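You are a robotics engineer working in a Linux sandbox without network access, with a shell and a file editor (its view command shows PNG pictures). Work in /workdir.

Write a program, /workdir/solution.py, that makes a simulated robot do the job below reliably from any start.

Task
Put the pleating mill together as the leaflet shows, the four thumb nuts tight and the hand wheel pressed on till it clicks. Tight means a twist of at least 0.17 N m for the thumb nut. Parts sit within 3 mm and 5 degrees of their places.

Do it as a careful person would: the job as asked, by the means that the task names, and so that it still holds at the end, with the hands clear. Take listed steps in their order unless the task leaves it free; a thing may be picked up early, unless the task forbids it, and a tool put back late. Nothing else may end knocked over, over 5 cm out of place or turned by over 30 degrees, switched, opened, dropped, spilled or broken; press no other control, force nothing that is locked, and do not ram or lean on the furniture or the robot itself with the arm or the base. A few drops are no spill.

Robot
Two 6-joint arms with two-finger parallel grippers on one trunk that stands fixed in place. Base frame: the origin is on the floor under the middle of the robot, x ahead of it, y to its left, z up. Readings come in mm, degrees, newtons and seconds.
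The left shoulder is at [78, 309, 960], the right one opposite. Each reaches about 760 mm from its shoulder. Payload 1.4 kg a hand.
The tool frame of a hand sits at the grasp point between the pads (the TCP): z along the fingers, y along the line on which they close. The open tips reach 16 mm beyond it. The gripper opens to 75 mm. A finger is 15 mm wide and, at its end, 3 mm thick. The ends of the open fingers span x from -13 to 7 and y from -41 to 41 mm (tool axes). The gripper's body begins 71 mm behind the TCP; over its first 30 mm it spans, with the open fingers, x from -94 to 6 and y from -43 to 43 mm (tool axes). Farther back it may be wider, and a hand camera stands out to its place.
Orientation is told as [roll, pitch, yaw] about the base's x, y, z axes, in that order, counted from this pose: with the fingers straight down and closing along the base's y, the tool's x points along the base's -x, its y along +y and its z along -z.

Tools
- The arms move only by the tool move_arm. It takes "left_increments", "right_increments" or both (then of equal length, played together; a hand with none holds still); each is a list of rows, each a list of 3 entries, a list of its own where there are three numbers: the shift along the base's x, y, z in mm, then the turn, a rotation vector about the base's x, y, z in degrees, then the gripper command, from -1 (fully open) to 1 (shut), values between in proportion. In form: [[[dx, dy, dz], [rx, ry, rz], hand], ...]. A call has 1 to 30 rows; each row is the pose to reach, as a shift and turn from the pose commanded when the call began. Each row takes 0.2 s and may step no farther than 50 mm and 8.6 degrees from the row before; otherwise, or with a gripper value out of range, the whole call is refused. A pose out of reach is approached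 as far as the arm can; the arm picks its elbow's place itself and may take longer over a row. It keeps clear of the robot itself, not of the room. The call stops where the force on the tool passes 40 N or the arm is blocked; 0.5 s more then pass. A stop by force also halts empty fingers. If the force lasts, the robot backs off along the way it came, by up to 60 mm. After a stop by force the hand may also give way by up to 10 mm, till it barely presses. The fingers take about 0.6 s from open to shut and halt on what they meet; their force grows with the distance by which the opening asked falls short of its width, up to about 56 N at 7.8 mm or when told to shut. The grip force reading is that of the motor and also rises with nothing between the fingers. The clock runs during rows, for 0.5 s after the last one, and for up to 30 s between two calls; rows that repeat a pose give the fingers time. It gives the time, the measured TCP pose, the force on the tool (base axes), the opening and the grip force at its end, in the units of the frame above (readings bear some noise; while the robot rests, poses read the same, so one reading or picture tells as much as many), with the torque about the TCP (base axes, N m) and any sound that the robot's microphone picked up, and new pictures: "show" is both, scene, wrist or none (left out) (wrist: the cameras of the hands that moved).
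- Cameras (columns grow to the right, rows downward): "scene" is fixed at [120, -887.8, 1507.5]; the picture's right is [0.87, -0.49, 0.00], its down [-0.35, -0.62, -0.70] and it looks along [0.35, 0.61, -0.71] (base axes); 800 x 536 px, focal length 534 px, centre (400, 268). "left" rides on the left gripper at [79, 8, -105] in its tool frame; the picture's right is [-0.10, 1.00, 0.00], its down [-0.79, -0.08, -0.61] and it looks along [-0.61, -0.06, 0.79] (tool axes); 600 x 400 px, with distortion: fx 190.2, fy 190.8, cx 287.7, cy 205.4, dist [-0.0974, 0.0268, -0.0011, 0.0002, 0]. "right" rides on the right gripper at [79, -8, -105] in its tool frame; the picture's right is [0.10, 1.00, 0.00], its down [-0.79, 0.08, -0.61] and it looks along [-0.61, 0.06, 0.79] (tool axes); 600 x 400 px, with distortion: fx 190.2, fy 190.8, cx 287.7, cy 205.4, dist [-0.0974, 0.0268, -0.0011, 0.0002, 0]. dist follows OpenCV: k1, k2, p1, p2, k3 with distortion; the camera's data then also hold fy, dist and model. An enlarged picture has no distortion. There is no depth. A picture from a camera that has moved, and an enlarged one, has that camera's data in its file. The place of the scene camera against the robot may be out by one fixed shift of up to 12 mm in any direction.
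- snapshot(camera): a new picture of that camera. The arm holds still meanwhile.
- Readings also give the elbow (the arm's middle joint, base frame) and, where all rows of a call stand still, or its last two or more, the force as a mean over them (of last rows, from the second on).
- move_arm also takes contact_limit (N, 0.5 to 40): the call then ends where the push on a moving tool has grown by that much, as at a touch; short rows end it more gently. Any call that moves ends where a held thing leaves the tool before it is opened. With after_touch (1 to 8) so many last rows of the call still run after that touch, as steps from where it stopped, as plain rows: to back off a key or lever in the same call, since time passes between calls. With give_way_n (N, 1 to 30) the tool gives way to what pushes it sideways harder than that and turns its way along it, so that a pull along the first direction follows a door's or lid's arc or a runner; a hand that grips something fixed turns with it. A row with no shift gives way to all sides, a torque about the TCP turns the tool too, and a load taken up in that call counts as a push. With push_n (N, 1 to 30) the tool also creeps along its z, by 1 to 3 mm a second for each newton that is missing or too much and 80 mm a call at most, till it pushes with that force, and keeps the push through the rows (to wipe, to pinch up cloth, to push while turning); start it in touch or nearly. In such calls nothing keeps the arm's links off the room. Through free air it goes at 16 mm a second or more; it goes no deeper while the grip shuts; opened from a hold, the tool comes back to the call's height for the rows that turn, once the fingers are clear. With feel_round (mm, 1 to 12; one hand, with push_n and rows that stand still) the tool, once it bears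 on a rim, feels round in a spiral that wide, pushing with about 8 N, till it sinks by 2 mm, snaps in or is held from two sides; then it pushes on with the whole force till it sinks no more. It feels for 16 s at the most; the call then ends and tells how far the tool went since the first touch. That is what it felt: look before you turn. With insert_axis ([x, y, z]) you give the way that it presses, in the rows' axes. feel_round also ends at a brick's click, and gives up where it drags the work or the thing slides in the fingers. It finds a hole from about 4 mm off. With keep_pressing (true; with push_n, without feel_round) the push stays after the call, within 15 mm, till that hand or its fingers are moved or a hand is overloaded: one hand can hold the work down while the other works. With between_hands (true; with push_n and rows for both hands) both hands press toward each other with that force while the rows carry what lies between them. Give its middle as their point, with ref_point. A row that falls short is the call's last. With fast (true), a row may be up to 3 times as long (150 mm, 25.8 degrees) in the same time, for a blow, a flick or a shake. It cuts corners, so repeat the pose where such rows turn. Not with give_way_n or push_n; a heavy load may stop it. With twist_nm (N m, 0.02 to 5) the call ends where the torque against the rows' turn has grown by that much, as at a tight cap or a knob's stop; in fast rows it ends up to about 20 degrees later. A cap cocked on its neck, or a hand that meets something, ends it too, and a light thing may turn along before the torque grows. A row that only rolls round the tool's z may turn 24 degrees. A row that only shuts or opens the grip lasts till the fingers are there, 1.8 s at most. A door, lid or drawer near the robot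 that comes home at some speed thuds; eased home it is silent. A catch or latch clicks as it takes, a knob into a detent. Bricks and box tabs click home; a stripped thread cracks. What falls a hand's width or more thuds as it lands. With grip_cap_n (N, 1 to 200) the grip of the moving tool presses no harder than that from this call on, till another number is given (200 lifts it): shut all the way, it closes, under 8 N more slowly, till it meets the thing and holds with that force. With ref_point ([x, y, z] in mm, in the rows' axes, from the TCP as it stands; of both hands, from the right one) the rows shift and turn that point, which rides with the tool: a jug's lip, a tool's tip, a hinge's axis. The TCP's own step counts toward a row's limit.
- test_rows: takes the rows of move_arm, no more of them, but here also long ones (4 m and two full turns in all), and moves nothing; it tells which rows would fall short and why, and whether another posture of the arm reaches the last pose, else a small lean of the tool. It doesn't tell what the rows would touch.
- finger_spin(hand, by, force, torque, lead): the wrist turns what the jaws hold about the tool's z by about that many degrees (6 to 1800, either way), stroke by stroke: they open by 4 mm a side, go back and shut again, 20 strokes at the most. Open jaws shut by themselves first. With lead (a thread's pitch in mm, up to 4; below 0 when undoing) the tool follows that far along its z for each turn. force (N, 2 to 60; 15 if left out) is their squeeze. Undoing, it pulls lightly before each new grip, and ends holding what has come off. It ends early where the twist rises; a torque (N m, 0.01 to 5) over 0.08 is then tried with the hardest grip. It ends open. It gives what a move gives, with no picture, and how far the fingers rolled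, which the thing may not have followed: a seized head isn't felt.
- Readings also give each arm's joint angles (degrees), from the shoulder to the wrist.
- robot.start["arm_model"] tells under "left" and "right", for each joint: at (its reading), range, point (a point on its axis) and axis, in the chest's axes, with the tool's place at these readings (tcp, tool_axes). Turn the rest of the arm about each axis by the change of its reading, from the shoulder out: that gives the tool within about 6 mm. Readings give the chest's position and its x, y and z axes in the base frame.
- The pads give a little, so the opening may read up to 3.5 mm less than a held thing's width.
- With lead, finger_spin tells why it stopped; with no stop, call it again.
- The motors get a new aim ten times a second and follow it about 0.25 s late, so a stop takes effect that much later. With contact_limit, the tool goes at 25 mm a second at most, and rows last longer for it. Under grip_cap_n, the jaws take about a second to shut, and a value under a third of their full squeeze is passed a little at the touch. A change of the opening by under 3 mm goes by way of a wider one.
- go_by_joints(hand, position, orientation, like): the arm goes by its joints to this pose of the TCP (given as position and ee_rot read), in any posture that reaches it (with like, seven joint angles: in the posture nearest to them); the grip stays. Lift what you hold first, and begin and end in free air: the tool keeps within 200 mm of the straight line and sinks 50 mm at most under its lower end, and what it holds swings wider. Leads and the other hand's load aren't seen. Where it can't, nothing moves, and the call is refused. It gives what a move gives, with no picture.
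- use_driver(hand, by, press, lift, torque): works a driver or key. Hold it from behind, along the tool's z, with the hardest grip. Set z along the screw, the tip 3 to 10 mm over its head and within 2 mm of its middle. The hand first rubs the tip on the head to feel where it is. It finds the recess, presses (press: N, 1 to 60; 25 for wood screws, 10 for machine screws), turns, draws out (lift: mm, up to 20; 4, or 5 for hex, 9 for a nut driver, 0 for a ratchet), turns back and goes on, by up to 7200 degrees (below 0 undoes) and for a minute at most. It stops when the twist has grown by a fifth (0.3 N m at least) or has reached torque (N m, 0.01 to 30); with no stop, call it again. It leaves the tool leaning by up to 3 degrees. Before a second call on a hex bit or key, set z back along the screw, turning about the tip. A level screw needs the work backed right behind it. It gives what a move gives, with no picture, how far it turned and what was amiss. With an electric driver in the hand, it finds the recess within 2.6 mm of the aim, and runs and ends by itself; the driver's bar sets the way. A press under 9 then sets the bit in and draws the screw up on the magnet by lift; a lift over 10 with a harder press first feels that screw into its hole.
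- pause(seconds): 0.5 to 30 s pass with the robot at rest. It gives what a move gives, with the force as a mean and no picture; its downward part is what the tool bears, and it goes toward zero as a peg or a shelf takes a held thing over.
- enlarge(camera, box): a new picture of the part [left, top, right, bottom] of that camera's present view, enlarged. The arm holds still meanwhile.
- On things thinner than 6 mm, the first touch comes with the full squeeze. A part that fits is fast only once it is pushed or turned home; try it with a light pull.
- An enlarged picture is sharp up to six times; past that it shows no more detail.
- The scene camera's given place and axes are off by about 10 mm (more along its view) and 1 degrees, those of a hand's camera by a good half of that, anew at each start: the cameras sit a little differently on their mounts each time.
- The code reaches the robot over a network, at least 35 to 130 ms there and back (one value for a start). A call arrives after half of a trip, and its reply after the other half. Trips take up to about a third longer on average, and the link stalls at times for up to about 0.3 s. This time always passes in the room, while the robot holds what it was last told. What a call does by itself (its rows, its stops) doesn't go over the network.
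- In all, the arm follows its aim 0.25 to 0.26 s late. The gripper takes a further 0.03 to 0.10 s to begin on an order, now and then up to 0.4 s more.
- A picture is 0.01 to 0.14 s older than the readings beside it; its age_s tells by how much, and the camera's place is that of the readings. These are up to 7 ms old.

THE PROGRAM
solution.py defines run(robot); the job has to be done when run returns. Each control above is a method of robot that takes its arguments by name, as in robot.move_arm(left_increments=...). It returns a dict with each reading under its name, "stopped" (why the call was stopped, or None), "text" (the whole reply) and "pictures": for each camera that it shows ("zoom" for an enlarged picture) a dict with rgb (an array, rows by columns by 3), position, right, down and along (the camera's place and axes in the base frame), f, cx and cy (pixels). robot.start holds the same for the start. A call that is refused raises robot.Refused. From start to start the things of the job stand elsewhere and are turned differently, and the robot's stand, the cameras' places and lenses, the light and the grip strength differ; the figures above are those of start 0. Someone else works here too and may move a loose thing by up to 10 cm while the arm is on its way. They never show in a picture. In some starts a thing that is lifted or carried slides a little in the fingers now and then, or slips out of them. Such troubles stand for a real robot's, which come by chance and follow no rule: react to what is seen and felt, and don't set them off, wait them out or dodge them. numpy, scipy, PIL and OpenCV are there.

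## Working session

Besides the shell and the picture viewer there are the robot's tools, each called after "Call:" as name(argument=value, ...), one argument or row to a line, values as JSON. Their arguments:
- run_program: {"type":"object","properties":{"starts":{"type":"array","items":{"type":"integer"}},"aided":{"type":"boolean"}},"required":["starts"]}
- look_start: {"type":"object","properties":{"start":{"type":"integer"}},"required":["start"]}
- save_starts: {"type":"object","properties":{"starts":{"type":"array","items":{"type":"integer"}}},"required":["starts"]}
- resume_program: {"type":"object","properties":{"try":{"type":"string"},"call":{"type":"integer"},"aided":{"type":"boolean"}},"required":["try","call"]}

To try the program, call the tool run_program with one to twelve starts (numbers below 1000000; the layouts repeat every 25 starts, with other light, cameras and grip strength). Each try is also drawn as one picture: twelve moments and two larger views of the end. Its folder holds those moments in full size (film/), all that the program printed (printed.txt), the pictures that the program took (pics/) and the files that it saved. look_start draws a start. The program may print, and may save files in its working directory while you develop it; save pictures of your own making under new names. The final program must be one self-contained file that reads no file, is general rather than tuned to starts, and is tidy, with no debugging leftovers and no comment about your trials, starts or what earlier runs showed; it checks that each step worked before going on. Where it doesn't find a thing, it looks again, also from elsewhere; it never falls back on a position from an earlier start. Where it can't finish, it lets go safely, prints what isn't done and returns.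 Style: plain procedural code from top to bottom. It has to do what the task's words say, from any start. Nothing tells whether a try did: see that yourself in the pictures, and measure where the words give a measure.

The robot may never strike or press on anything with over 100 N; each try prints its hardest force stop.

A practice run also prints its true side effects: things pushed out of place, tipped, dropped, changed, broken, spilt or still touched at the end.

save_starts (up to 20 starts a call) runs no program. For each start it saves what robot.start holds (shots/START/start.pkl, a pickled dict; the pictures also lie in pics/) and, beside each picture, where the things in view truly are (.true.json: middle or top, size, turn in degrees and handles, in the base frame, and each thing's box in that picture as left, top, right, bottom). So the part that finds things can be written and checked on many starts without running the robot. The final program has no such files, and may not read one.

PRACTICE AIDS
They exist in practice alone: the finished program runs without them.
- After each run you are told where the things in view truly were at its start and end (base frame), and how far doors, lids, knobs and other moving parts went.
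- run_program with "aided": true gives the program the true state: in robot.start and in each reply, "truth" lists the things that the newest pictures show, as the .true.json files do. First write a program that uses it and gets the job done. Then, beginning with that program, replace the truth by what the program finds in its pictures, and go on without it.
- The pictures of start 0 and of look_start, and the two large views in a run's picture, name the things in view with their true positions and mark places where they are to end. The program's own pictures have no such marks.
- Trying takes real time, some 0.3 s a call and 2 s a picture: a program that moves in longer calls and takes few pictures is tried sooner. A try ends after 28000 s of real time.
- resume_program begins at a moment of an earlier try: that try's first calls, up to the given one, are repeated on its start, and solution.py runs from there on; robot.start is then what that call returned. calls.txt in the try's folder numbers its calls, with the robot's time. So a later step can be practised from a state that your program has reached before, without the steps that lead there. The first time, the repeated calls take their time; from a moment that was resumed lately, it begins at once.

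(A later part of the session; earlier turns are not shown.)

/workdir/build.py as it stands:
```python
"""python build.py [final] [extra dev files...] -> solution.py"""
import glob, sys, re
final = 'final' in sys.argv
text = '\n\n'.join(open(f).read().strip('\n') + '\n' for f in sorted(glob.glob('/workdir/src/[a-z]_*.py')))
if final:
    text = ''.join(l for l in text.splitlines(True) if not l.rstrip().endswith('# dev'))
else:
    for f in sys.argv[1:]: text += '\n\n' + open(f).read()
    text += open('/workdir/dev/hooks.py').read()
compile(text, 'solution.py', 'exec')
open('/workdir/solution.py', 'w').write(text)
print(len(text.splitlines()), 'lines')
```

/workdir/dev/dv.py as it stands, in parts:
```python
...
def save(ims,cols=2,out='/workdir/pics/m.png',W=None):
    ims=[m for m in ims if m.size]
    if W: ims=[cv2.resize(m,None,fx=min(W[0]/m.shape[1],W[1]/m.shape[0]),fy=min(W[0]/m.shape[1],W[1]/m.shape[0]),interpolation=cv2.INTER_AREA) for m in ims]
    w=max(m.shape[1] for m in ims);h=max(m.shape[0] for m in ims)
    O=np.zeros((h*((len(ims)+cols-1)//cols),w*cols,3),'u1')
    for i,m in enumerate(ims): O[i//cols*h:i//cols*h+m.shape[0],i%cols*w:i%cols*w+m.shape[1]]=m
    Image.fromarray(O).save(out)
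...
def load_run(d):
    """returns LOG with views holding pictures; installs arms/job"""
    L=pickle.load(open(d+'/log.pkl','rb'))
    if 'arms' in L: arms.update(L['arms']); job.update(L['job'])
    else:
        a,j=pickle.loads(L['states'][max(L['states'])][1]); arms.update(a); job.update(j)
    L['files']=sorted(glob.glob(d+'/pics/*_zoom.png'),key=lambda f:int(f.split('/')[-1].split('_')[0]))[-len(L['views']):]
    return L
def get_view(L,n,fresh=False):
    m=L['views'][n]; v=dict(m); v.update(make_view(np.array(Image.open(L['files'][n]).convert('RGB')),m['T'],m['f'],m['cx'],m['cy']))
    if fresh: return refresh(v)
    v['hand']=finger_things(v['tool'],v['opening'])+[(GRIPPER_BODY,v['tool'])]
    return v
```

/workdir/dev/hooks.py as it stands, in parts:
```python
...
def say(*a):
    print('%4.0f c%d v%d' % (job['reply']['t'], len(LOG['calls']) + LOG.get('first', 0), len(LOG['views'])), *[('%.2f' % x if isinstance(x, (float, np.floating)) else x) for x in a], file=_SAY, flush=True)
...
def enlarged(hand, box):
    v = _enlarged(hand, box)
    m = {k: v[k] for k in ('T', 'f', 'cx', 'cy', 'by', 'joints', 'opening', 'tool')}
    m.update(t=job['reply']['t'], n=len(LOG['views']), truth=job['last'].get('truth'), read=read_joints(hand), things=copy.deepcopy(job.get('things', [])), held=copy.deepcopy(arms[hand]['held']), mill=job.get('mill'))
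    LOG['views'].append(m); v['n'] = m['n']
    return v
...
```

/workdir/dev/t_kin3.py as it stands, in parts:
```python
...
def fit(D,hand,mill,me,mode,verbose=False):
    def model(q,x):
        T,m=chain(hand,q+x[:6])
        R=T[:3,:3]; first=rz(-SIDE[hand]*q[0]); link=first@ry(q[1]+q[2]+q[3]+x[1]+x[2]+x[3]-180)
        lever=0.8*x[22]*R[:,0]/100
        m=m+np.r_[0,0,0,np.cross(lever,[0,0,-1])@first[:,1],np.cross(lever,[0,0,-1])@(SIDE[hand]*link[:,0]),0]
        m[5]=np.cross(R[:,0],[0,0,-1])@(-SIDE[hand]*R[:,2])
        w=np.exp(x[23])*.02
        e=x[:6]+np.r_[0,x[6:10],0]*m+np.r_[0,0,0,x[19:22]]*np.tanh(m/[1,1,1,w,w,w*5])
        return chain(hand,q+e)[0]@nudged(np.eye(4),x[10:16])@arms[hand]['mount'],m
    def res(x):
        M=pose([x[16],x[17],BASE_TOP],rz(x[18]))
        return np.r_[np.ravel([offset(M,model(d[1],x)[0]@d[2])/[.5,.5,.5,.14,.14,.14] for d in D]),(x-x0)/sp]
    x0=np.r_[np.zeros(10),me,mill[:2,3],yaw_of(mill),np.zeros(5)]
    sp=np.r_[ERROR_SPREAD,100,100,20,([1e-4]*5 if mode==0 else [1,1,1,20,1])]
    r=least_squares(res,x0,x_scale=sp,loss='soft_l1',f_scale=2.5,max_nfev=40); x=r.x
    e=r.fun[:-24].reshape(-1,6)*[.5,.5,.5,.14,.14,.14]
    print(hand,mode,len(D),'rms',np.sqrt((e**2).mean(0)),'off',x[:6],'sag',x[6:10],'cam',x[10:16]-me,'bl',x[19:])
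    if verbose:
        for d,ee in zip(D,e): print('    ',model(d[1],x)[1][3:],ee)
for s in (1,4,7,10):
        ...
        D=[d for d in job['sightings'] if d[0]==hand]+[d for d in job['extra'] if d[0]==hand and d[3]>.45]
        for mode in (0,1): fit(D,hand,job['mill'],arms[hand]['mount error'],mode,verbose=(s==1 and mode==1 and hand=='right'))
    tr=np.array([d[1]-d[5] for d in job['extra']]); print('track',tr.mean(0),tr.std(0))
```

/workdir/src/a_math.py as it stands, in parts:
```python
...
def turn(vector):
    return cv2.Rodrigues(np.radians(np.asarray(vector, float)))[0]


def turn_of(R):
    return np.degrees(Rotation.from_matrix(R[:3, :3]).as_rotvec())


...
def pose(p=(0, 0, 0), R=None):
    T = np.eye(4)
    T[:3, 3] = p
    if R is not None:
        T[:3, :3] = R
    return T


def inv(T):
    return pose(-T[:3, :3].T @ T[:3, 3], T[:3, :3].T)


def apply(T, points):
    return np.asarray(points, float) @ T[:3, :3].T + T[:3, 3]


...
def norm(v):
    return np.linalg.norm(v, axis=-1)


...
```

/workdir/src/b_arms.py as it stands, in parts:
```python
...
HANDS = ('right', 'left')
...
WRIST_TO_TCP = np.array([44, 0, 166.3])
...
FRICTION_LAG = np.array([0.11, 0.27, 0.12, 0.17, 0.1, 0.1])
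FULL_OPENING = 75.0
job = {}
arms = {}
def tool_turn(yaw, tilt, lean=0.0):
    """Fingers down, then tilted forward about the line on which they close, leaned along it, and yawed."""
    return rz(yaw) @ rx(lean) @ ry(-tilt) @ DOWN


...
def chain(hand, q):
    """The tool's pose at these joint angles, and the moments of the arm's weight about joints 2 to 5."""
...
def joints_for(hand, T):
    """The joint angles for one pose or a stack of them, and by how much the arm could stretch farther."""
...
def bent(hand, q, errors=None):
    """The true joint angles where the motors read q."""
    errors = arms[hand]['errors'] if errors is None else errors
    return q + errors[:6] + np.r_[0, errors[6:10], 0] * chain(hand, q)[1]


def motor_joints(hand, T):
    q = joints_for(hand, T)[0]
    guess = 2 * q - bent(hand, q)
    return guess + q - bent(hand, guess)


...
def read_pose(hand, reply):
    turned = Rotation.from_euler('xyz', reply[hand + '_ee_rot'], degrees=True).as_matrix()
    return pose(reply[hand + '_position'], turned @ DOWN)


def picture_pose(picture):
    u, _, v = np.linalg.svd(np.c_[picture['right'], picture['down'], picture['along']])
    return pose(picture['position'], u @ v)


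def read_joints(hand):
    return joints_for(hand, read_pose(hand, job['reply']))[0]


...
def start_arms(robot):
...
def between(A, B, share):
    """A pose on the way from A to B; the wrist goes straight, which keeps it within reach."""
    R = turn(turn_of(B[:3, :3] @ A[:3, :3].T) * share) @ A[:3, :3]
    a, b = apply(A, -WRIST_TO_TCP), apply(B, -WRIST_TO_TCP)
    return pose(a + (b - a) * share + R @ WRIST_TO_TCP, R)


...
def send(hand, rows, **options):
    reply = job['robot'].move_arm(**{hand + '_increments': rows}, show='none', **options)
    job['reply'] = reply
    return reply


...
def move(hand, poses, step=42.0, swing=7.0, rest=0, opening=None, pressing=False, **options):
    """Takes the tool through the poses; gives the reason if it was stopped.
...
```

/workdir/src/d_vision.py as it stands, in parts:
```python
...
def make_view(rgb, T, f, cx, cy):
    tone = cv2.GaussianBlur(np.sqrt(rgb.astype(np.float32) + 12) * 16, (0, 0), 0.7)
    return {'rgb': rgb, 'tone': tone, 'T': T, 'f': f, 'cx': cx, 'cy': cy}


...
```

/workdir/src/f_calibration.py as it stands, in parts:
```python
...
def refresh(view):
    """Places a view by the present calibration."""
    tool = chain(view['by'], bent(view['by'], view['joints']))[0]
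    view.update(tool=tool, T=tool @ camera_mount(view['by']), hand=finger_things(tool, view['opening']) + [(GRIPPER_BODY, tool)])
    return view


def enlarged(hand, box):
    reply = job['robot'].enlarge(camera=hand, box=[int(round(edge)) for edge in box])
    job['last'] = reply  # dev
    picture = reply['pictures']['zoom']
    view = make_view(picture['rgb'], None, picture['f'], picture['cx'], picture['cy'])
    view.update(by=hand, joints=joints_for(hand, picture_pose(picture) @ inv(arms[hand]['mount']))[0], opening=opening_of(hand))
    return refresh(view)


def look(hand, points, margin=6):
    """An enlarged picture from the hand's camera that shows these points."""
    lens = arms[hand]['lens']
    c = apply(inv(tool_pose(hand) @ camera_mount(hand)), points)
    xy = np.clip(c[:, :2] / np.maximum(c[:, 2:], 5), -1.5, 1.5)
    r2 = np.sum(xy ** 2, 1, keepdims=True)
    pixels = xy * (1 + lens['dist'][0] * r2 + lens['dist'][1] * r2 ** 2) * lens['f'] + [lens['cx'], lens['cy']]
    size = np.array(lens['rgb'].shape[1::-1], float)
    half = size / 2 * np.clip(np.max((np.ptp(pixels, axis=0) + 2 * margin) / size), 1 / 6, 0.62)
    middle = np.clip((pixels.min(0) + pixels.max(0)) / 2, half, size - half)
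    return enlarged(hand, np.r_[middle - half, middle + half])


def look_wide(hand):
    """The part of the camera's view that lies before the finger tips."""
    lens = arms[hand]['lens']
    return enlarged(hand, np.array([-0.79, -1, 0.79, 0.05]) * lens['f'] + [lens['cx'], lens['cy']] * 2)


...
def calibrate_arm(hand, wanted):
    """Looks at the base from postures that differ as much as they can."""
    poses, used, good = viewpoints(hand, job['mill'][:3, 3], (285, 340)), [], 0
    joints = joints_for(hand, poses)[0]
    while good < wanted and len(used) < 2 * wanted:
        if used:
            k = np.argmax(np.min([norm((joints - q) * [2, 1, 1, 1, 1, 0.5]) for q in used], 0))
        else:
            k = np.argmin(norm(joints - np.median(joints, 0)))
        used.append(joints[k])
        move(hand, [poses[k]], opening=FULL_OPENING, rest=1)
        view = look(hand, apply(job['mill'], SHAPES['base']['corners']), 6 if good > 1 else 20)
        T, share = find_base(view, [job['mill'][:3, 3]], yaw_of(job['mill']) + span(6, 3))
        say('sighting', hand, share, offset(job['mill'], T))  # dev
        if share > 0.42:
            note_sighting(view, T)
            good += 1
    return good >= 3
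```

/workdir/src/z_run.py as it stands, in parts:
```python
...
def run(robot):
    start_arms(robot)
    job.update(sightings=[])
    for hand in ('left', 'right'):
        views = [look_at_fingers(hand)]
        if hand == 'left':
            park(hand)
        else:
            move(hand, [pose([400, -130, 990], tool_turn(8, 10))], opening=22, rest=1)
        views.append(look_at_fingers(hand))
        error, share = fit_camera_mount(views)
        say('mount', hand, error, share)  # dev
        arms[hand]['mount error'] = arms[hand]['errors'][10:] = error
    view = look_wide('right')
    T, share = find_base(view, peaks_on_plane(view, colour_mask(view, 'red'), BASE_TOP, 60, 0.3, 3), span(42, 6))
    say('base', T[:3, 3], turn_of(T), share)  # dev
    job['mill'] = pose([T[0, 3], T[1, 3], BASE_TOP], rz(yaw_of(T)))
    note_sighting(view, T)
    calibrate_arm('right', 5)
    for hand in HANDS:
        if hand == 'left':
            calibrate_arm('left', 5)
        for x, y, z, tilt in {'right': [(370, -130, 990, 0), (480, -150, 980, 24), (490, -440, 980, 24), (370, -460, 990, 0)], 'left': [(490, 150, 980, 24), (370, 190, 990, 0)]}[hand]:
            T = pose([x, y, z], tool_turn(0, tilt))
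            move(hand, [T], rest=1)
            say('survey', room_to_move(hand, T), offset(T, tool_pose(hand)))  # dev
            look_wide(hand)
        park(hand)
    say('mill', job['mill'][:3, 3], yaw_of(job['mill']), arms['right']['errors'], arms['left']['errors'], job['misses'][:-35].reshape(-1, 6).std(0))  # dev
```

```bash
cd /workdir && python - <<'E'
s=open('dev/t_kin3.py').read()
s=s.replace("print('    ',model(d[1],x)[1][3:],ee)","(print('    ',d[1],ee) if norm(ee[:3])>2 or d[1][1]>45 else 0)").replace("for mode in (0,1)","for mode in (0,)").replace("(s==1 and mode==1 and hand=='right')","True")
open('dev/t_kin3.py','w').write(s)
E
python dev/t_kin3.py; python - <<'E'
import pickle,json
L=pickle.load(open('/workdir/runs/010_start4/log.pkl','rb'))
for c in L['calls'][9:13]: print(c[0],c[1],c[3][-420:] if c[3] else None)
print(open('/workdir/runs/010_start4/calls.txt').read()[:500])
E
for i in 006 007 008; do cat runs/010_start4/pics/${i}_zoom.json; echo; done
```

```text
1 [ 492.85 -187.01  731.  ]
right 0 32 rms [1.92 0.77 1.13 0.12 0.14 0.12] off [-0.06 -0.7   0.74  3.43  0.02 -1.28] sag [ 0.06 -0.04  0.65  0.59] cam [ 0.01  0.09  1.38 -0.01  0.12 -0.03] bl [ 0.  0.  0. -0. -0.]
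     [16.18 54.48 44.3  78.06 89.74  2.09] [10.49  2.29  5.93  0.51 -0.72 -0.15]
     [ 26.85  54.46  41.16  80.19 106.29  24.74] [ 1.69  0.45  1.32 -0.17 -0.01  0.11]
     [18.17 51.75 46.61 77.38 91.29 -9.81] [ 0.85 -0.4  -0.52  0.09  0.15 -0.15]
left 0 6 rms [0.18 0.36 0.54 0.13 0.08 0.1 ] off [ 0.06 -0.45  1.16  1.12 -0.31 -0.12] sag [ 0.02 -0.04 -0.06 -0.01] cam [ 0.92 -0.28  0.62  0.02 -0.    0.07] bl [ 0. -0.  0.  0. -0.]
     [48.89 54.62 36.63 64.6  90.21  0.8 ] [ 0.39 -0.45 -0.26  0.05  0.04 -0.13]
     [33.25 58.05 36.52 63.34 68.38 53.7 ] [-0.04  0.45  0.17 -0.23  0.17  0.1 ]
     [51.76 54.73 42.27 58.62 96.17  1.96] [-0.03  0.02  0.15 -0.03  0.04 -0.07]
track [-0.09  0.04  0.02 -0.01 -0.05 -0.09] [0.18 0.49 0.84 0.49 0.23 0.28]
4 [496.78  12.   731.  ]
right 0 32 rms [2.79 1.51 2.39 0.2  0.37 0.13] off [-0.09  0.07  1.73  3.68  0.35 -2.56] sag [ 0.04 -0.36  0.52  0.19] cam [ 0.58 -0.05  1.52  0.17  0.03  0.01] bl [-0.  0.  0.  0. -0.]
     [25.8  24.79 71.45 74.35 93.02 17.65] [-0.24 -2.78 -1.43 -0.32  0.2  -0.09]
     [19.76 56.69 34.18 79.06 69.21 50.44] [12.21  2.73  9.    0.45 -1.59 -0.13]
     [ 51.5   53.53  35.86  77.69 109.39 -15.07] [ 0.44  0.77  0.99  0.07 -0.02  0.19]
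     [ 34.91  55.79  37.67  78.05  87.88 -49.62] [ 2.48  3.17  2.61  0.38 -0.44  0.18]
     [30.47 55.11 33.68 80.6  77.25 42.01] [ 1.19  0.31  0.41  0.07  0.2  -0.04]
     [33.98 43.21 56.58 61.57 87.37 37.19] [-7.96 -3.74 -6.9  -0.6   1.03  0.19]
     [ 51.64  51.7   47.22  76.91 113.44 -22.81] [-0.95  0.76  0.51  0.11  0.07  0.28]
     [ 38.29  45.94  51.44  72.79  92.67 -11.61] [ 0.15 -0.52  0.    0.14  0.04 -0.01]
     [35.73 46.81 52.14 68.52 84.83 45.79] [-0.34  0.69 -0.03  0.05  0.1   0.07]
     [ 21.84  52.75  44.51  75.18  68.44 -36.09] [-0.01 -0.1  -1.07  0.07  0.05 -0.1 ]
     [ 26.17  52.07  44.89  77.13  76.33 -31.87] [ 0.59 -0.04  0.09  0.19 -0.04 -0.04]
     [ 23.07  53.71  43.4   76.39  69.13 -16.17] [-0.2  -0.46 -1.82  0.03  0.22 -0.16]
     [36.98 34.08 71.06 53.57 88.84 -2.5 ] [-4.65 -3.76 -4.92 -0.4   0.63 -0.05]
     [38.72 45.48 54.71 68.54 91.91  1.47] [-0.61  0.89 -0.49  0.05  0.    0.13]
     [ 55.02  28.28  89.52  39.75 115.26   5.29] [ 0.94  0.49  1.91  0.13  0.02 -0.  ]
     [26.52 50.48 51.18 70.03 70.23 30.22] [-0.2   0.11 -0.75  0.1   0.09 -0.1 ]
     [41.62 37.01 71.15 53.44 95.31 57.68] [ 1.69 -0.42  1.66  0.05 -0.12 -0.17]
     [ 47.47  50.7   47.93  70.65 103.04  55.1 ] [-0.44 -1.27  0.49 -0.34  0.31  0.29]
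     [39.56 47.75 48.46 76.1  93.83 -5.4 ] [ 0.39 -1.15 -0.68  0.13  0.07 -0.06]
     [35.74 45.71 49.9  71.19 87.24  5.93] [-0.48  1.09  0.14  0.07 -0.02  0.16]
left 0 13 rms [0.35 0.41 0.39 0.1  0.07 0.09] off [ 0.09 -0.29  0.37  0.54 -0.56 -5.97] sag [ 0.05 -0.06  0.41  0.55] cam [ 1.22 -0.28  0.29 -0.02  0.14  0.07] bl [ 0.  0.  0. -0.  0.]
     [15.33 49.12 47.66 75.43 69.98 51.54] [ 0.13 -0.04 -0.39 -0.12  0.03  0.07]
     [ 47.31  48.63  47.68  76.12 110.3   17.59] [ 0.34  0.16  0.57  0.05  0.11 -0.06]
     [ 24.75  45.67  54.28  74.42  81.38 -48.28] [-0.53  0.02 -0.38 -0.09  0.05 -0.1 ]
     [ 40.71  60.4   32.72  79.27  97.15 -36.95] [ 0.42 -0.33  0.3  -0.1  -0.06 -0.16]
     [ 29.1   46.72  52.42  73.06  85.08 -40.65] [-0.27 -0.   -0.17 -0.12  0.02 -0.11]
track [ 0.05 -0.   -0.02  0.09  0.14  0.01] [0.16 0.61 1.54 0.78 0.3  0.29]
7 [500.11 -73.96 731.  ]
right 0 32 rms [0.49 0.78 0.43 0.12 0.07 0.14] off [ 0.07 -0.92  0.85  0.01  0.15 -2.04] sag [ 0.06 -0.05  0.47  0.05] cam [ 1.36 -0.03 -0.01 -0.02  0.14  0.02] bl [ 0.  0.  0.  0. -0.]
     [25.88 25.37 70.33 74.86 92.95 17.79] [ 0.57 -2.23 -0.45  0.1  -0.11 -0.12]
     [ 38.76  38.09  64.32  68.21 110.03  72.48] [ 1.56 -1.64  0.79 -0.05  0.17 -0.15]
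     [32.9  52.25 44.84 78.66 96.98 -8.88] [-0.05  0.11  0.21  0.01  0.03  0.17]
     [27.14 53.78 43.61 74.24 88.4  -7.19] [-0.22  0.79  0.06 -0.02 -0.01  0.17]
     [26.81 47.44 45.81 80.21 93.08 61.8 ] [-0.42  0.59 -0.1  -0.11  0.11  0.13]
     [26.05 48.34 48.8  74.03 91.42 31.09] [ 0.25 -0.88  0.41  0.07  0.06 -0.12]
left 0 13 rms [0.65 0.65 0.58 0.11 0.06 0.1 ] off [-0.1   0.18  1.33  2.43  0.52  2.45] sag [ 0.02 -0.19  0.2   0.47] cam [ 0.95 -0.16  0.18 -0.05  0.13  0.03] bl [ 0.  0.  0. -0.  0.]
     [44.66 57.18 37.47 75.34 92.28 11.82] [-0.24  1.05 -0.19  0.1   0.07 -0.06]
     [37.92 54.08 40.29 73.96 79.82 24.74] [-0.09  0.56 -0.21 -0.08  0.09  0.05]
     [33.51 58.25 35.89 78.19 75.16 -3.49] [ 1.05 -0.41  1.24 -0.3  -0.01  0.01]
     [ 40.54  60.34  30.58  76.53  87.38 -27.84] [ 0.26 -0.88  0.26  0.03  0.04 -0.15]
     [33.42 47.37 55.78 55.36 76.55 14.75] [ 0.16  0.69 -0.11 -0.19  0.04  0.12]
     [44.34 53.62 40.49 74.82 89.77 22.34] [-1.2  -0.8  -0.4   0.    0.02 -0.16]
track [ 0.08 -0.17  0.28 -0.13  0.05  0.06] [0.14 0.34 0.73 0.43 0.23 0.23]
10 [504.02 -93.09 731.  ]
right 0 32 rms [0.51 0.78 0.6  0.11 0.09 0.12] off [-0.09 -0.42  0.29  1.79  2.13  1.24] sag [ 0.05  0.01  0.45 -0.05] cam [ 0.33  0.51  0.37  0.06  0.16 -0.08] bl [ 0.  0.  0.  0. -0.]
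     [25.95 25.62 69.51 75.25 93.05 17.71] [ 0.45 -1.91 -0.36 -0.01  0.14 -0.02]
     [ 50.86   5.59 129.51  13.18 116.08 -49.36] [ 0.13  0.02  2.26  0.24 -0.09 -0.17]
     [ 29.81  48.27  49.74  79.53  92.7  -12.31] [-0.63  0.4   0.37  0.1   0.14  0.27]
     [ 29.1   48.75  50.05  74.33  90.05 -15.58] [ 0.05  0.61 -0.17  0.12  0.    0.17]
     [31.71 50.2  47.05 79.07 93.92 41.4 ] [ 0.28  0.39 -0.07  0.05  0.06  0.09]
     [ 22.63  51.84  47.24  71.2   80.17 -13.76] [ 0.61 -0.53  0.21  0.18  0.07 -0.08]
     [23.   47.72 56.14 74.97 81.33  9.6 ] [-1.08 -0.36  0.04  0.18  0.28  0.01]
     [  9.34  49.63  47.83  79.04  63.8  -33.51] [-0.57  0.87 -0.67  0.04  0.02  0.07]
     [ 31.87  51.34  47.36  70.78  92.7  -10.07] [ 1.34 -0.96  0.27  0.11 -0.04 -0.08]
left 0 13 rms [0.86 0.91 0.96 0.11 0.09 0.19] off [ 0.08  0.28 -0.21 -1.42 -0.14  0.71] sag [ 0.02 -0.01  0.31 -0.35] cam [ 1.23 -0.86 -0.25 -0.11  0.25  0.13] bl [-0. -0.  0.  0. -0.]
     [ 22.55  22.45 106.91  19.31  65.    53.7 ] [ 0.5   1.17 -2.02  0.06  0.07  0.23]
     [ 49.41  49.13  55.34  58.88 101.14 -29.34] [ 0.7   0.48  1.22 -0.15 -0.    0.04]
     [44.75 56.88 37.65 78.32 96.03 -1.04] [ 0.86  0.89  0.11 -0.14  0.12 -0.01]
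     [45.57 57.01 38.12 78.11 97.7  -5.13] [-0.55 -1.13  0.36 -0.12  0.07 -0.31]
     [ 34.63  56.25  38.61  78.62  80.41 -18.21] [-1.04 -0.33 -1.23 -0.15  0.17 -0.09]
     [46.61 59.97 31.64 81.39 95.38 27.58] [-0.46 -1.81  0.16 -0.16  0.14 -0.25]
     [41.73 35.59 73.85 46.94 95.02 54.39] [ 1.86  1.65  0.09 -0.06  0.1   0.19]
     [ 42.9   52.96  43.35  76.3   94.51 -14.44] [-0.86 -0.61 -0.16 -0.06  0.1  -0.28]
track [-0.05  0.17 -0.34  0.17 -0.03 -0.04] [0.25 0.53 1.03 0.66 0.21 0.29]
move_arm {'show': 'none'} , 942.6]
right_ee_rot: [21.4, 8.9, -27.1]
right_force: [-5.8, -1.5, -2.0]
right_wrist_torque: [0.02, -0.09, 0.03]
right_grip_width: 75.1
right_grasp_force: 0.0
right_joint angles: [19.8, 56.7, 0.0, 34.1, 78.9, 69.2, 50.5]
right_elbow: [286.3, -217.4, 1103.7]
right joints allow a turn about the tool's z of: [60.0, -10.0]
chest position: [0.1, -0.1, 960.0]
chest axes: [[1.0, 0.0, 0.0], [0.0, 1.0, 0.0], [0.0, 0.0, 1.0]]
enlarge {'camera': 'right', 'box': [156, 39, 408, 208]} 2.16 times; it has an f, cx and cy of its own
move_arm {'show': 'none'} 48.9]
right_ee_rot: [-22.0, -7.6, 65.8]
right_force: [-0.2, -0.5, 0.1]
right_wrist_torque: [0.0, 0.04, -0.01]
right_grip_width: 75.1
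right_grasp_force: 0.1
right_joint angles: [51.5, 53.8, 0.0, 35.4, 77.9, 109.4, -15.1]
right_elbow: [205.0, -118.5, 1114.9]
right joints allow a turn about the tool's z of: [130.0, -100.0]
chest position: [0.1, -0.1, 960.0]
chest axes: [[1.0, 0.0, 0.0], [0.0, 1.0, 0.0], [0.0, 0.0, 1.0]]
enlarge {'camera': 'right', 'box': [190, 72, 374, 195]} 3.02 times; it has an f, cx and cy of its own
1 0.1 s enlarge
2 1.3 s move_arm
3 1.3 s enlarge
4 2.0 s enlarge
5 3.4 s move_arm
6 3.4 s enlarge
7 4.0 s enlarge
8 6.9 s move_arm
9 7.1 s enlarge
10 10.6 s move_arm
11 10.7 s enlarge
12 15.2 s move_arm
13 15.2 s enlarge
14 18.0 s move_arm
15 18.0 s enlarge
16 23.8 s move_arm
17 23.8 s enlarge
18 26.8 s move_arm
19 26.9 s enlarge
20 28.5 s move_arm
21 28.6 s enlarge
22 30.8 s move_arm
23 30.8 s enlarge
24 32.5 s move_arm
25 32.5 s enlarge
26 33.5 s move_arm
27 36.1 s move_arm
28 36.2 s enlarge
2
{"position": [304.9, -152.4, 1078.1], "right": [-0.2327, 0.9723, -0.0182], "down": [0.6524, 0.1699, 0.7386], "along": [0.7212, 0.16, -0.6739], "f": 452.0, "cx": 299.2, "cy": 136.7, "age_s": 0.133}
{"position": [304.9, -152.4, 1078.1], "right": [-0.2327, 0.9724, -0.0182], "down": [0.6523, 0.1698, 0.7386], "along": [0.7213, 0.16, -0.6738], "f": 346.0, "cx": 300.5, "cy": 376.9, "age_s": 0.132}
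cat: runs/010_start4/pics/008_zoom.json: No such file or directory
```

```bash
cd /workdir && cat > dev/x_settle.py <<'E'
def run(robot):
    start_arms(robot)
    job.update(sightings=[])
    hand = 'right'
    move('left', [pose([330, 400, 960], tool_turn(10, 5))])
    A = pose([340, -200, 900], tool_turn(30, 25)); B = pose([500, -120, 930], tool_turn(-10, 3))
    arm = arms[hand]
    move(hand, [A], rest=4)
    a, b = chain(hand, joints_for(hand, A)[0])[0], chain(hand, joints_for(hand, B)[0])[0]
    profiles = {'abrupt': [1] * 6, 'e3': [.5, 1, 1, 1, 1, .75, .5, .25], 'e4': [.3, .7, 1, 1, 1, .85, .6, .35, .15, .05], 'e5': [.25, .5, .75, 1, 1, .85, .65, .45, .3, .15, .07, .03]}
    for name, prof in profiles.items():
        s = np.cumsum(prof) / np.sum(prof)
        for P, Q in ((a, b), (b, a)):
            rows = [[(T[:3, 3] - P[:3, 3]).tolist(), turn_of(T[:3, :3] @ P[:3, :3].T).tolist(), -1] for T in [between(P, Q, k) for k in s]]
            send(hand, rows)
            t0, qs = job['reply']['t'], [read_joints(hand)]
            ts = [0]
            for k in range(3):
                v = enlarged(hand, [250, 100, 350, 166]); qs.append(v['joints'])
            for k in range(3):
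                job['reply'] = robot.pause(seconds=0.5); qs.append(read_joints(hand)); ts.append(job['reply']['t'] - t0)
            say(name, 'final-target', qs[-1] - joints_for(hand, Q)[0], np.array(ts))
            for j in (0, 1, 2, 3): say('     joint', j, (np.array(qs) - qs[-1])[:, j])
E
python build.py dev/x_settle.py
```

```text
1010 lines
```

Call:
run_program(
  starts=[4],
  aided=true,
)

```text
start 4: the program ran to its end; ended at 51 s after 58 calls; force stops 0; side effects: none; picture: runs/011_start4/film.png
truly, at the start (base frame, mm): steel roller middle [559.0, -219.0, 743.0], turned 6.0 degrees; brass roller middle [616.0, -211.0, 745.0], turned 1.0 degrees; slotted cheek middle [430.0, 259.0, 749.0], turned -82.0 degrees; pressure bar middle [433.0, 182.0, 726.0], turned 129.0 degrees; side guide middle [487.0, 322.0, 728.0], turned -118.0 degrees; slotted cheek middle [360.0, 14.0, 749.0], turned 106.0 degrees; pressure bar middle [610.0, 137.0, 726.0], turned 160.0 degrees; side guide middle [536.0, 205.0, 728.0], turned 15.0 degrees; feed block middle [596.0, 384.0, 738.0], turned 58.0 degrees; catch tray middle [644.0, -71.0, 731.0], turned 102.0 degrees; top plate middle [397.0, -276.0, 732.0], turned -177.0 degrees; die spring middle [436.0, 413.0, 730.0], turned -149.0 degrees; die spring middle [473.0, -93.0, 730.0], turned 159.0 degrees; die spring middle [708.0, 136.0, 730.0], turned -22.0 degrees; die spring middle [603.0, 205.0, 730.0], turned 70.0 degrees; hand wheel middle [496.0, -212.0, 747.0], turned 112.0 degrees
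truly, at the end (base frame, mm): steel roller middle [559.0, -219.0, 743.0], turned 6.0 degrees; brass roller middle [616.0, -211.0, 745.0], turned 1.0 degrees; slotted cheek middle [430.0, 259.0, 749.0], turned -82.0 degrees; pressure bar middle [433.0, 182.0, 726.0], turned 129.0 degrees; side guide middle [487.0, 322.0, 728.0], turned -118.0 degrees; slotted cheek middle [360.0, 14.0, 749.0], turned 106.0 degrees; pressure bar middle [610.0, 137.0, 726.0], turned 160.0 degrees; side guide middle [536.0, 205.0, 728.0], turned 15.0 degrees; feed block middle [596.0, 384.0, 738.0], turned 58.0 degrees; catch tray middle [644.0, -71.0, 731.0], turned 102.0 degrees; top plate middle [397.0, -276.0, 732.0], turned -177.0 degrees; die spring middle [436.0, 413.0, 730.0], turned -149.0 degrees; die spring middle [473.0, -93.0, 730.0], turned 159.0 degrees; die spring middle [708.0, 136.0, 730.0], turned -22.0 degrees; die spring middle [603.0, 205.0, 730.0], turned 70.0 degrees; hand wheel middle [496.0, -212.0, 747.0], turned 112.0 degrees
wall 70 cpu 2 views 24
```

```bash
cd /workdir && cat runs/011_start4/say.txt
```

```text
   9 c9 v3 abrupt final-target [ -0.31 -10.27  19.07 -16.97  -0.03  -0.97] [0.  1.4 2.5 3.6]
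   9 c9 v3      joint 0 [ 0.01 -0.   -0.   -0.05  0.02  0.03  0.  ]
   9 c9 v3      joint 1 [ 0.6   0.39 -0.09 -0.31  0.05  0.08  0.  ]
   9 c9 v3      joint 2 [ 0.01  0.15  0.48  0.48 -0.11 -0.15  0.  ]
   9 c9 v3      joint 3 [1.72 1.13 0.16 0.02 0.1  0.12 0.  ]
  14 c16 v6 abrupt final-target [-0.23 -0.95  0.64 -0.14 -0.34 -0.71] [0.  1.3 2.3 3.4]
  14 c16 v6      joint 0 [ 0.07 -0.05 -0.07 -0.07 -0.04 -0.01  0.  ]
  14 c16 v6      joint 1 [0.17 0.16 0.13 0.15 0.19 0.02 0.  ]
  14 c16 v6      joint 2 [-0.29 -0.46 -0.79 -0.89 -0.34 -0.02  0.  ]
  14 c16 v6      joint 3 [ 0.01  0.08  0.11  0.12  0.04 -0.    0.  ]
  20 c23 v9 e3 final-target [ -0.23  -8.89  17.51 -17.4    0.16  -0.65] [0.  1.3 2.4 3.5]
  20 c23 v9      joint 0 [-0.08 -0.12 -0.1  -0.1  -0.01 -0.01  0.  ]
  20 c23 v9      joint 1 [-0.74 -1.05 -1.46 -1.36 -0.11 -0.02  0.  ]
  20 c23 v9      joint 2 [0.77 0.94 1.09 1.16 0.23 0.05 0.  ]
  20 c23 v9      joint 3 [ 0.68  0.39  0.2   0.16 -0.12 -0.02  0.  ]
  26 c30 v12 e3 final-target [-0.09 -0.65  0.34 -0.28 -0.12 -0.39] [0.  1.3 2.4 3.5]
  26 c30 v12      joint 0 [-0.02 -0.   -0.   -0.02  0.06 -0.02  0.  ]
  26 c30 v12      joint 1 [-0.06 -0.07 -0.06 -0.05 -0.08 -0.06  0.  ]
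  26 c30 v12      joint 2 [-0.16 -0.4  -0.47 -0.45  0.08  0.08  0.  ]
  26 c30 v12      joint 3 [-0.09 -0.03 -0.03 -0.02 -0.12 -0.12  0.  ]
  32 c37 v15 e4 final-target [ -0.1  -10.19  19.45 -16.87   0.16  -0.72] [0.  1.3 2.4 3.5]
  32 c37 v15      joint 0 [-0.03 -0.06 -0.06 -0.06 -0.01 -0.01  0.  ]
  32 c37 v15      joint 1 [-0.11 -0.09 -0.11 -0.12 -0.08 -0.02  0.  ]
  32 c37 v15      joint 2 [0.59 0.63 0.62 0.59 0.15 0.04 0.  ]
  32 c37 v15      joint 3 [ 0.01  0.02 -0.02 -0.04 -0.07 -0.02  0.  ]
  38 c44 v18 e4 final-target [-0.28 -0.87  0.75 -0.64 -0.33 -0.73] [0.  1.3 2.4 3.4]
  38 c44 v18      joint 0 [-0.02 -0.02 -0.02  0.   -0.01 -0.01  0.  ]
  38 c44 v18      joint 1 [0.04 0.01 0.01 0.02 0.03 0.01 0.  ]
  38 c44 v18      joint 2 [-0.11 -0.12 -0.13 -0.13 -0.06 -0.04  0.  ]
  38 c44 v18      joint 3 [0.07 0.14 0.15 0.15 0.02 0.02 0.  ]
  44 c51 v21 e5 final-target [  0.08  -9.45  18.91 -17.01   0.25  -0.74] [0.  1.5 2.5 3.6]
  44 c51 v21      joint 0 [-0.01 -0.01 -0.01 -0.01 -0.01  0.    0.  ]
  44 c51 v21      joint 1 [-0.1  -0.11 -0.1  -0.07 -0.1   0.    0.  ]
  44 c51 v21      joint 2 [0.72 0.72 0.64 0.55 0.21 0.   0.  ]
  44 c51 v21      joint 3 [-0.12 -0.09 -0.07 -0.05 -0.11  0.    0.  ]
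  51 c58 v24 e5 final-target [-0.05 -0.86  1.24 -0.7   0.01 -0.47] [0.  1.3 2.4 3.5]
  51 c58 v24      joint 0 [ 0.02 -0.02 -0.02 -0.02  0.    0.    0.  ]
  51 c58 v24      joint 1 [-0.   -0.02 -0.02 -0.02  0.    0.    0.  ]
  51 c58 v24      joint 2 [-0.02 -0.07 -0.07 -0.07  0.    0.    0.  ]
  51 c58 v24      joint 3 [0.02 0.14 0.14 0.14 0.   0.   0.  ]
```

```bash
cd /workdir && python - <<'E'
s=open('src/b_arms.py').read()
old=s[s.index("def read_joints(hand):"):]
new='''def note(reply):
    """Keeps the newest readings."""
    job['reply'] = reply
    for hand in HANDS:
        arms[hand]['read'] = joints_for(hand, read_pose(hand, reply))[0]
    return reply['stopped'] if 'stopped' in reply else None


def tool_pose(hand):
    return chain(hand, bent(hand, arms[hand]['read']))[0]


def opening_of(hand):
    return job['reply'][hand + '_grip_width']


def start_arms(robot):
    for hand in HANDS:
        lens = robot.start['pictures'][hand]
        arms[hand] = {'errors': np.zeros(16), 'lag': np.zeros(6), 'told': None, 'opening': FULL_OPENING, 'held': None,
                      'lens': lens, 'mount': inv(read_pose(hand, robot.start)) @ picture_pose(lens)}
    job['robot'] = robot
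    note(robot.start)


def between(A, B, share):
    """A pose on the way from A to B; the wrist goes straight, which keeps it within reach."""
    R = turn(turn_of(B[:3, :3] @ A[:3, :3].T) * share) @ A[:3, :3]
    a, b = apply(A, -WRIST_TO_TCP), apply(B, -WRIST_TO_TCP)
    return pose(a + (b - a) * share + R @ WRIST_TO_TCP, R)


def distance(A, B):
    return norm(A[:3, 3] - B[:3, 3]), norm(turn_of(A[:3, :3] @ B[:3, :3].T))


def eased(count, ramp):
    """Shares of a way, row by row, that start and end softly so that the arm does not swing."""
    return np.cumsum(np.convolve(np.ones(count), np.ones(ramp))) / (count * ramp)


def straight(A, B, step=42.0, swing=7.0):
    """Rows from A to B."""
    length, angle = distance(A, B)
    count, pace = int(max(length / step, angle / swing)) + 1, max(length, 4 * angle)
    ramp = 5 if pace / count > 15 and pace > 50 else 3 if pace / count > 6 else 1
    return [between(A, B, share) for share in eased(count, ramp)]


def grip_value(opening):
    return float(np.clip(1 - 2 * opening / FULL_OPENING, -1, 1))


def follow(hand, path, opening=None, pressing=False, **options):
    """Takes the tool through the poses, one in each row; gives the reason if it was stopped.

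    Each joint is told to go farther than it should by what friction holds it back. A move counts from where
    the arm has come to rest, but after one with pressing from what it was told, since something may hold it up."""
    arm = arms[hand]
    joints = arm['read'] if arm['told'] is None else arm['told']
    aims, openings = [chain(hand, joints + FRICTION_LAG * arm['lag'])[0]], [None]
    for T, width in zip(path, np.broadcast_to(arm['opening'] if opening is None else opening, len(path))):
        q = motor_joints(hand, T)
        arm['lag'], joints = np.clip(arm['lag'] + (q - joints) / 0.04, -1, 1), q
        last, aim = aims[-1], chain(hand, q + FRICTION_LAG * arm['lag'])[0]
        count = int(np.max(np.divide(distance(last, aim), [48, 8.3]))) + 1
        aims += [between(last, aim, (k + 1) / count) for k in range(count)]
        openings += [width] * count
    arm['told'] = None
    for first in range(0, len(aims) - 1, 30):
        start, rows = aims[first], []
        for T, arm['opening'] in zip(aims[first + 1:first + 31], openings[first + 1:]):
            rows.append([(T[:3, 3] - start[:3, 3]).tolist(), turn_of(T[:3, :3] @ start[:3, :3].T).tolist(), grip_value(arm['opening'])])
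        stopped = note(job['robot'].move_arm(**{hand + '_increments': rows}, show='none', **options))
        if stopped:
            return stopped
    arm['told'] = joints if pressing else None
    return None


def aimed_pose(hand):
    told = arms[hand]['told']
    return tool_pose(hand) if told is None else chain(hand, bent(hand, told))[0]


def move(hand, poses, step=42.0, swing=7.0, **options):
    """Goes straight from pose to pose."""
    poses = [aimed_pose(hand)] + list(poses)
    return follow(hand, [T for A, B in zip(poses[:-1], poses[1:]) for T in straight(A, B, step, swing)], **options)


def set_opening(hand, opening, **options):
    arms[hand]['opening'] = opening
    rows = [[[0, 0, 0], [0, 0, 0], grip_value(opening)]]
    return note(job['robot'].move_arm(**{hand + '_increments': rows}, show='none', **options))


def wait(seconds):
    note(job['robot'].pause(seconds=seconds))
'''
s=s.replace(old,new)
open('src/b_arms.py','w').write(s)
s=open('src/f_calibration.py').read()
old=s[s.index("def enlarged(hand, box):"):s.index("def look(hand")]
new='''def enlarged(hand, box):
    reply = job['robot'].enlarge(camera=hand, box=[int(round(edge)) for edge in box])
    job['last'] = reply  # dev
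    picture, arm = reply['pictures']['zoom'], arms[hand]
    view = make_view(picture['rgb'], None, picture['f'], picture['cx'], picture['cy'])
    before, arm['read'] = arm['read'], joints_for(hand, picture_pose(picture) @ inv(arm['mount']))[0]
    view.update(by=hand, joints=arm['read'], opening=opening_of(hand), drift=np.abs(arm['read'] - before)[:4].max())
    return refresh(view)


def steady_view(hand, box):
    view = enlarged(hand, box)
    if view['drift'] > 0.25:
        say('drift', view['drift'])  # dev
        wait(0.8)
        view = enlarged(hand, box)
    return view


'''
s=s.replace(old,new).replace("return enlarged(hand, np.r_[middle","return steady_view(hand, np.r_[middle").replace("return enlarged(hand, np.array([-0.79","return steady_view(hand, np.array([-0.79").replace(", opening=FULL_OPENING, rest=1)",", opening=FULL_OPENING)")
open('src/f_calibration.py','w').write(s)
s=open('src/z_run.py').read().replace(", rest=1","")
open('src/z_run.py','w').write(s)
s=open('dev/hooks.py').read().replace("read=read_joints(hand)","drift=v['drift']")
open('dev/hooks.py','w').write(s)
E
python build.py
cat > /tmp/a.py <<'E'
exec(open('dev/dv.py').read())
L=load_run('runs/010_start7')
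save([get_view(L,n)['rgb'] for n in (10,11,12,13,19,20)],3)
E
python /tmp/a.py
```

```text
993 lines
```

View /workdir/pics/m.png

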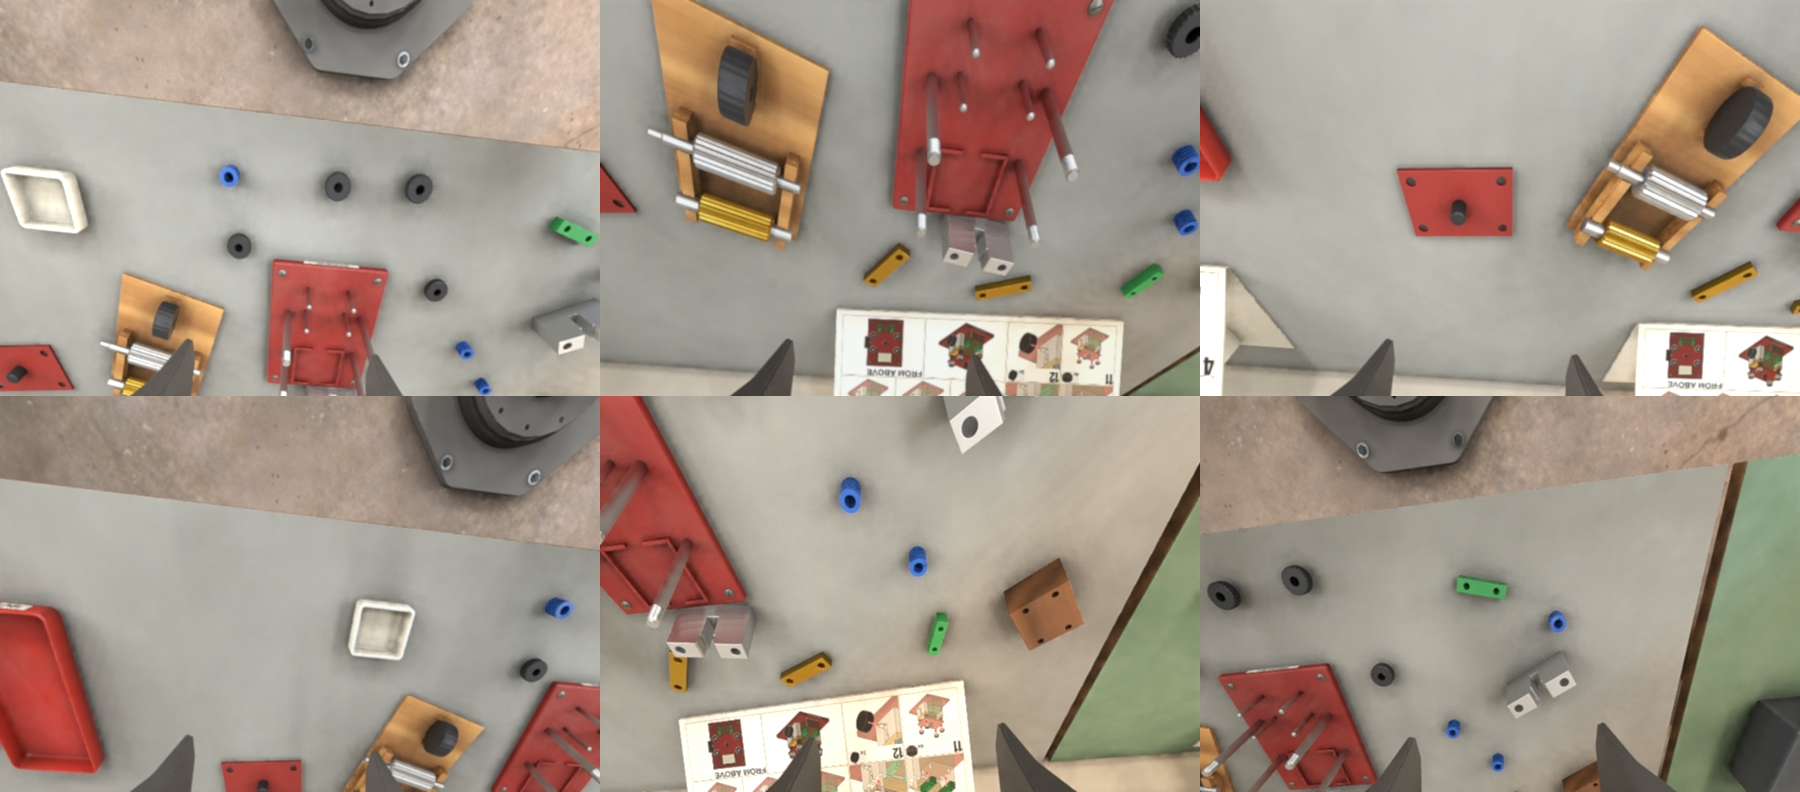

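```bash
cd /workdir && sed -i "s/\[(370, -130, 990, 0), (480, -150, 980, 24), (490, -440, 980, 24), (370, -460, 990, 0)\]/[(400, -130, 990, 10), (490, -150, 980, 24), (490, -440, 980, 24), (400, -460, 990, 10)]/; s/(370, 190, 990, 0)/(400, 220, 990, 10)/" src/z_run.py && python build.py
```

```text
993 lines
```

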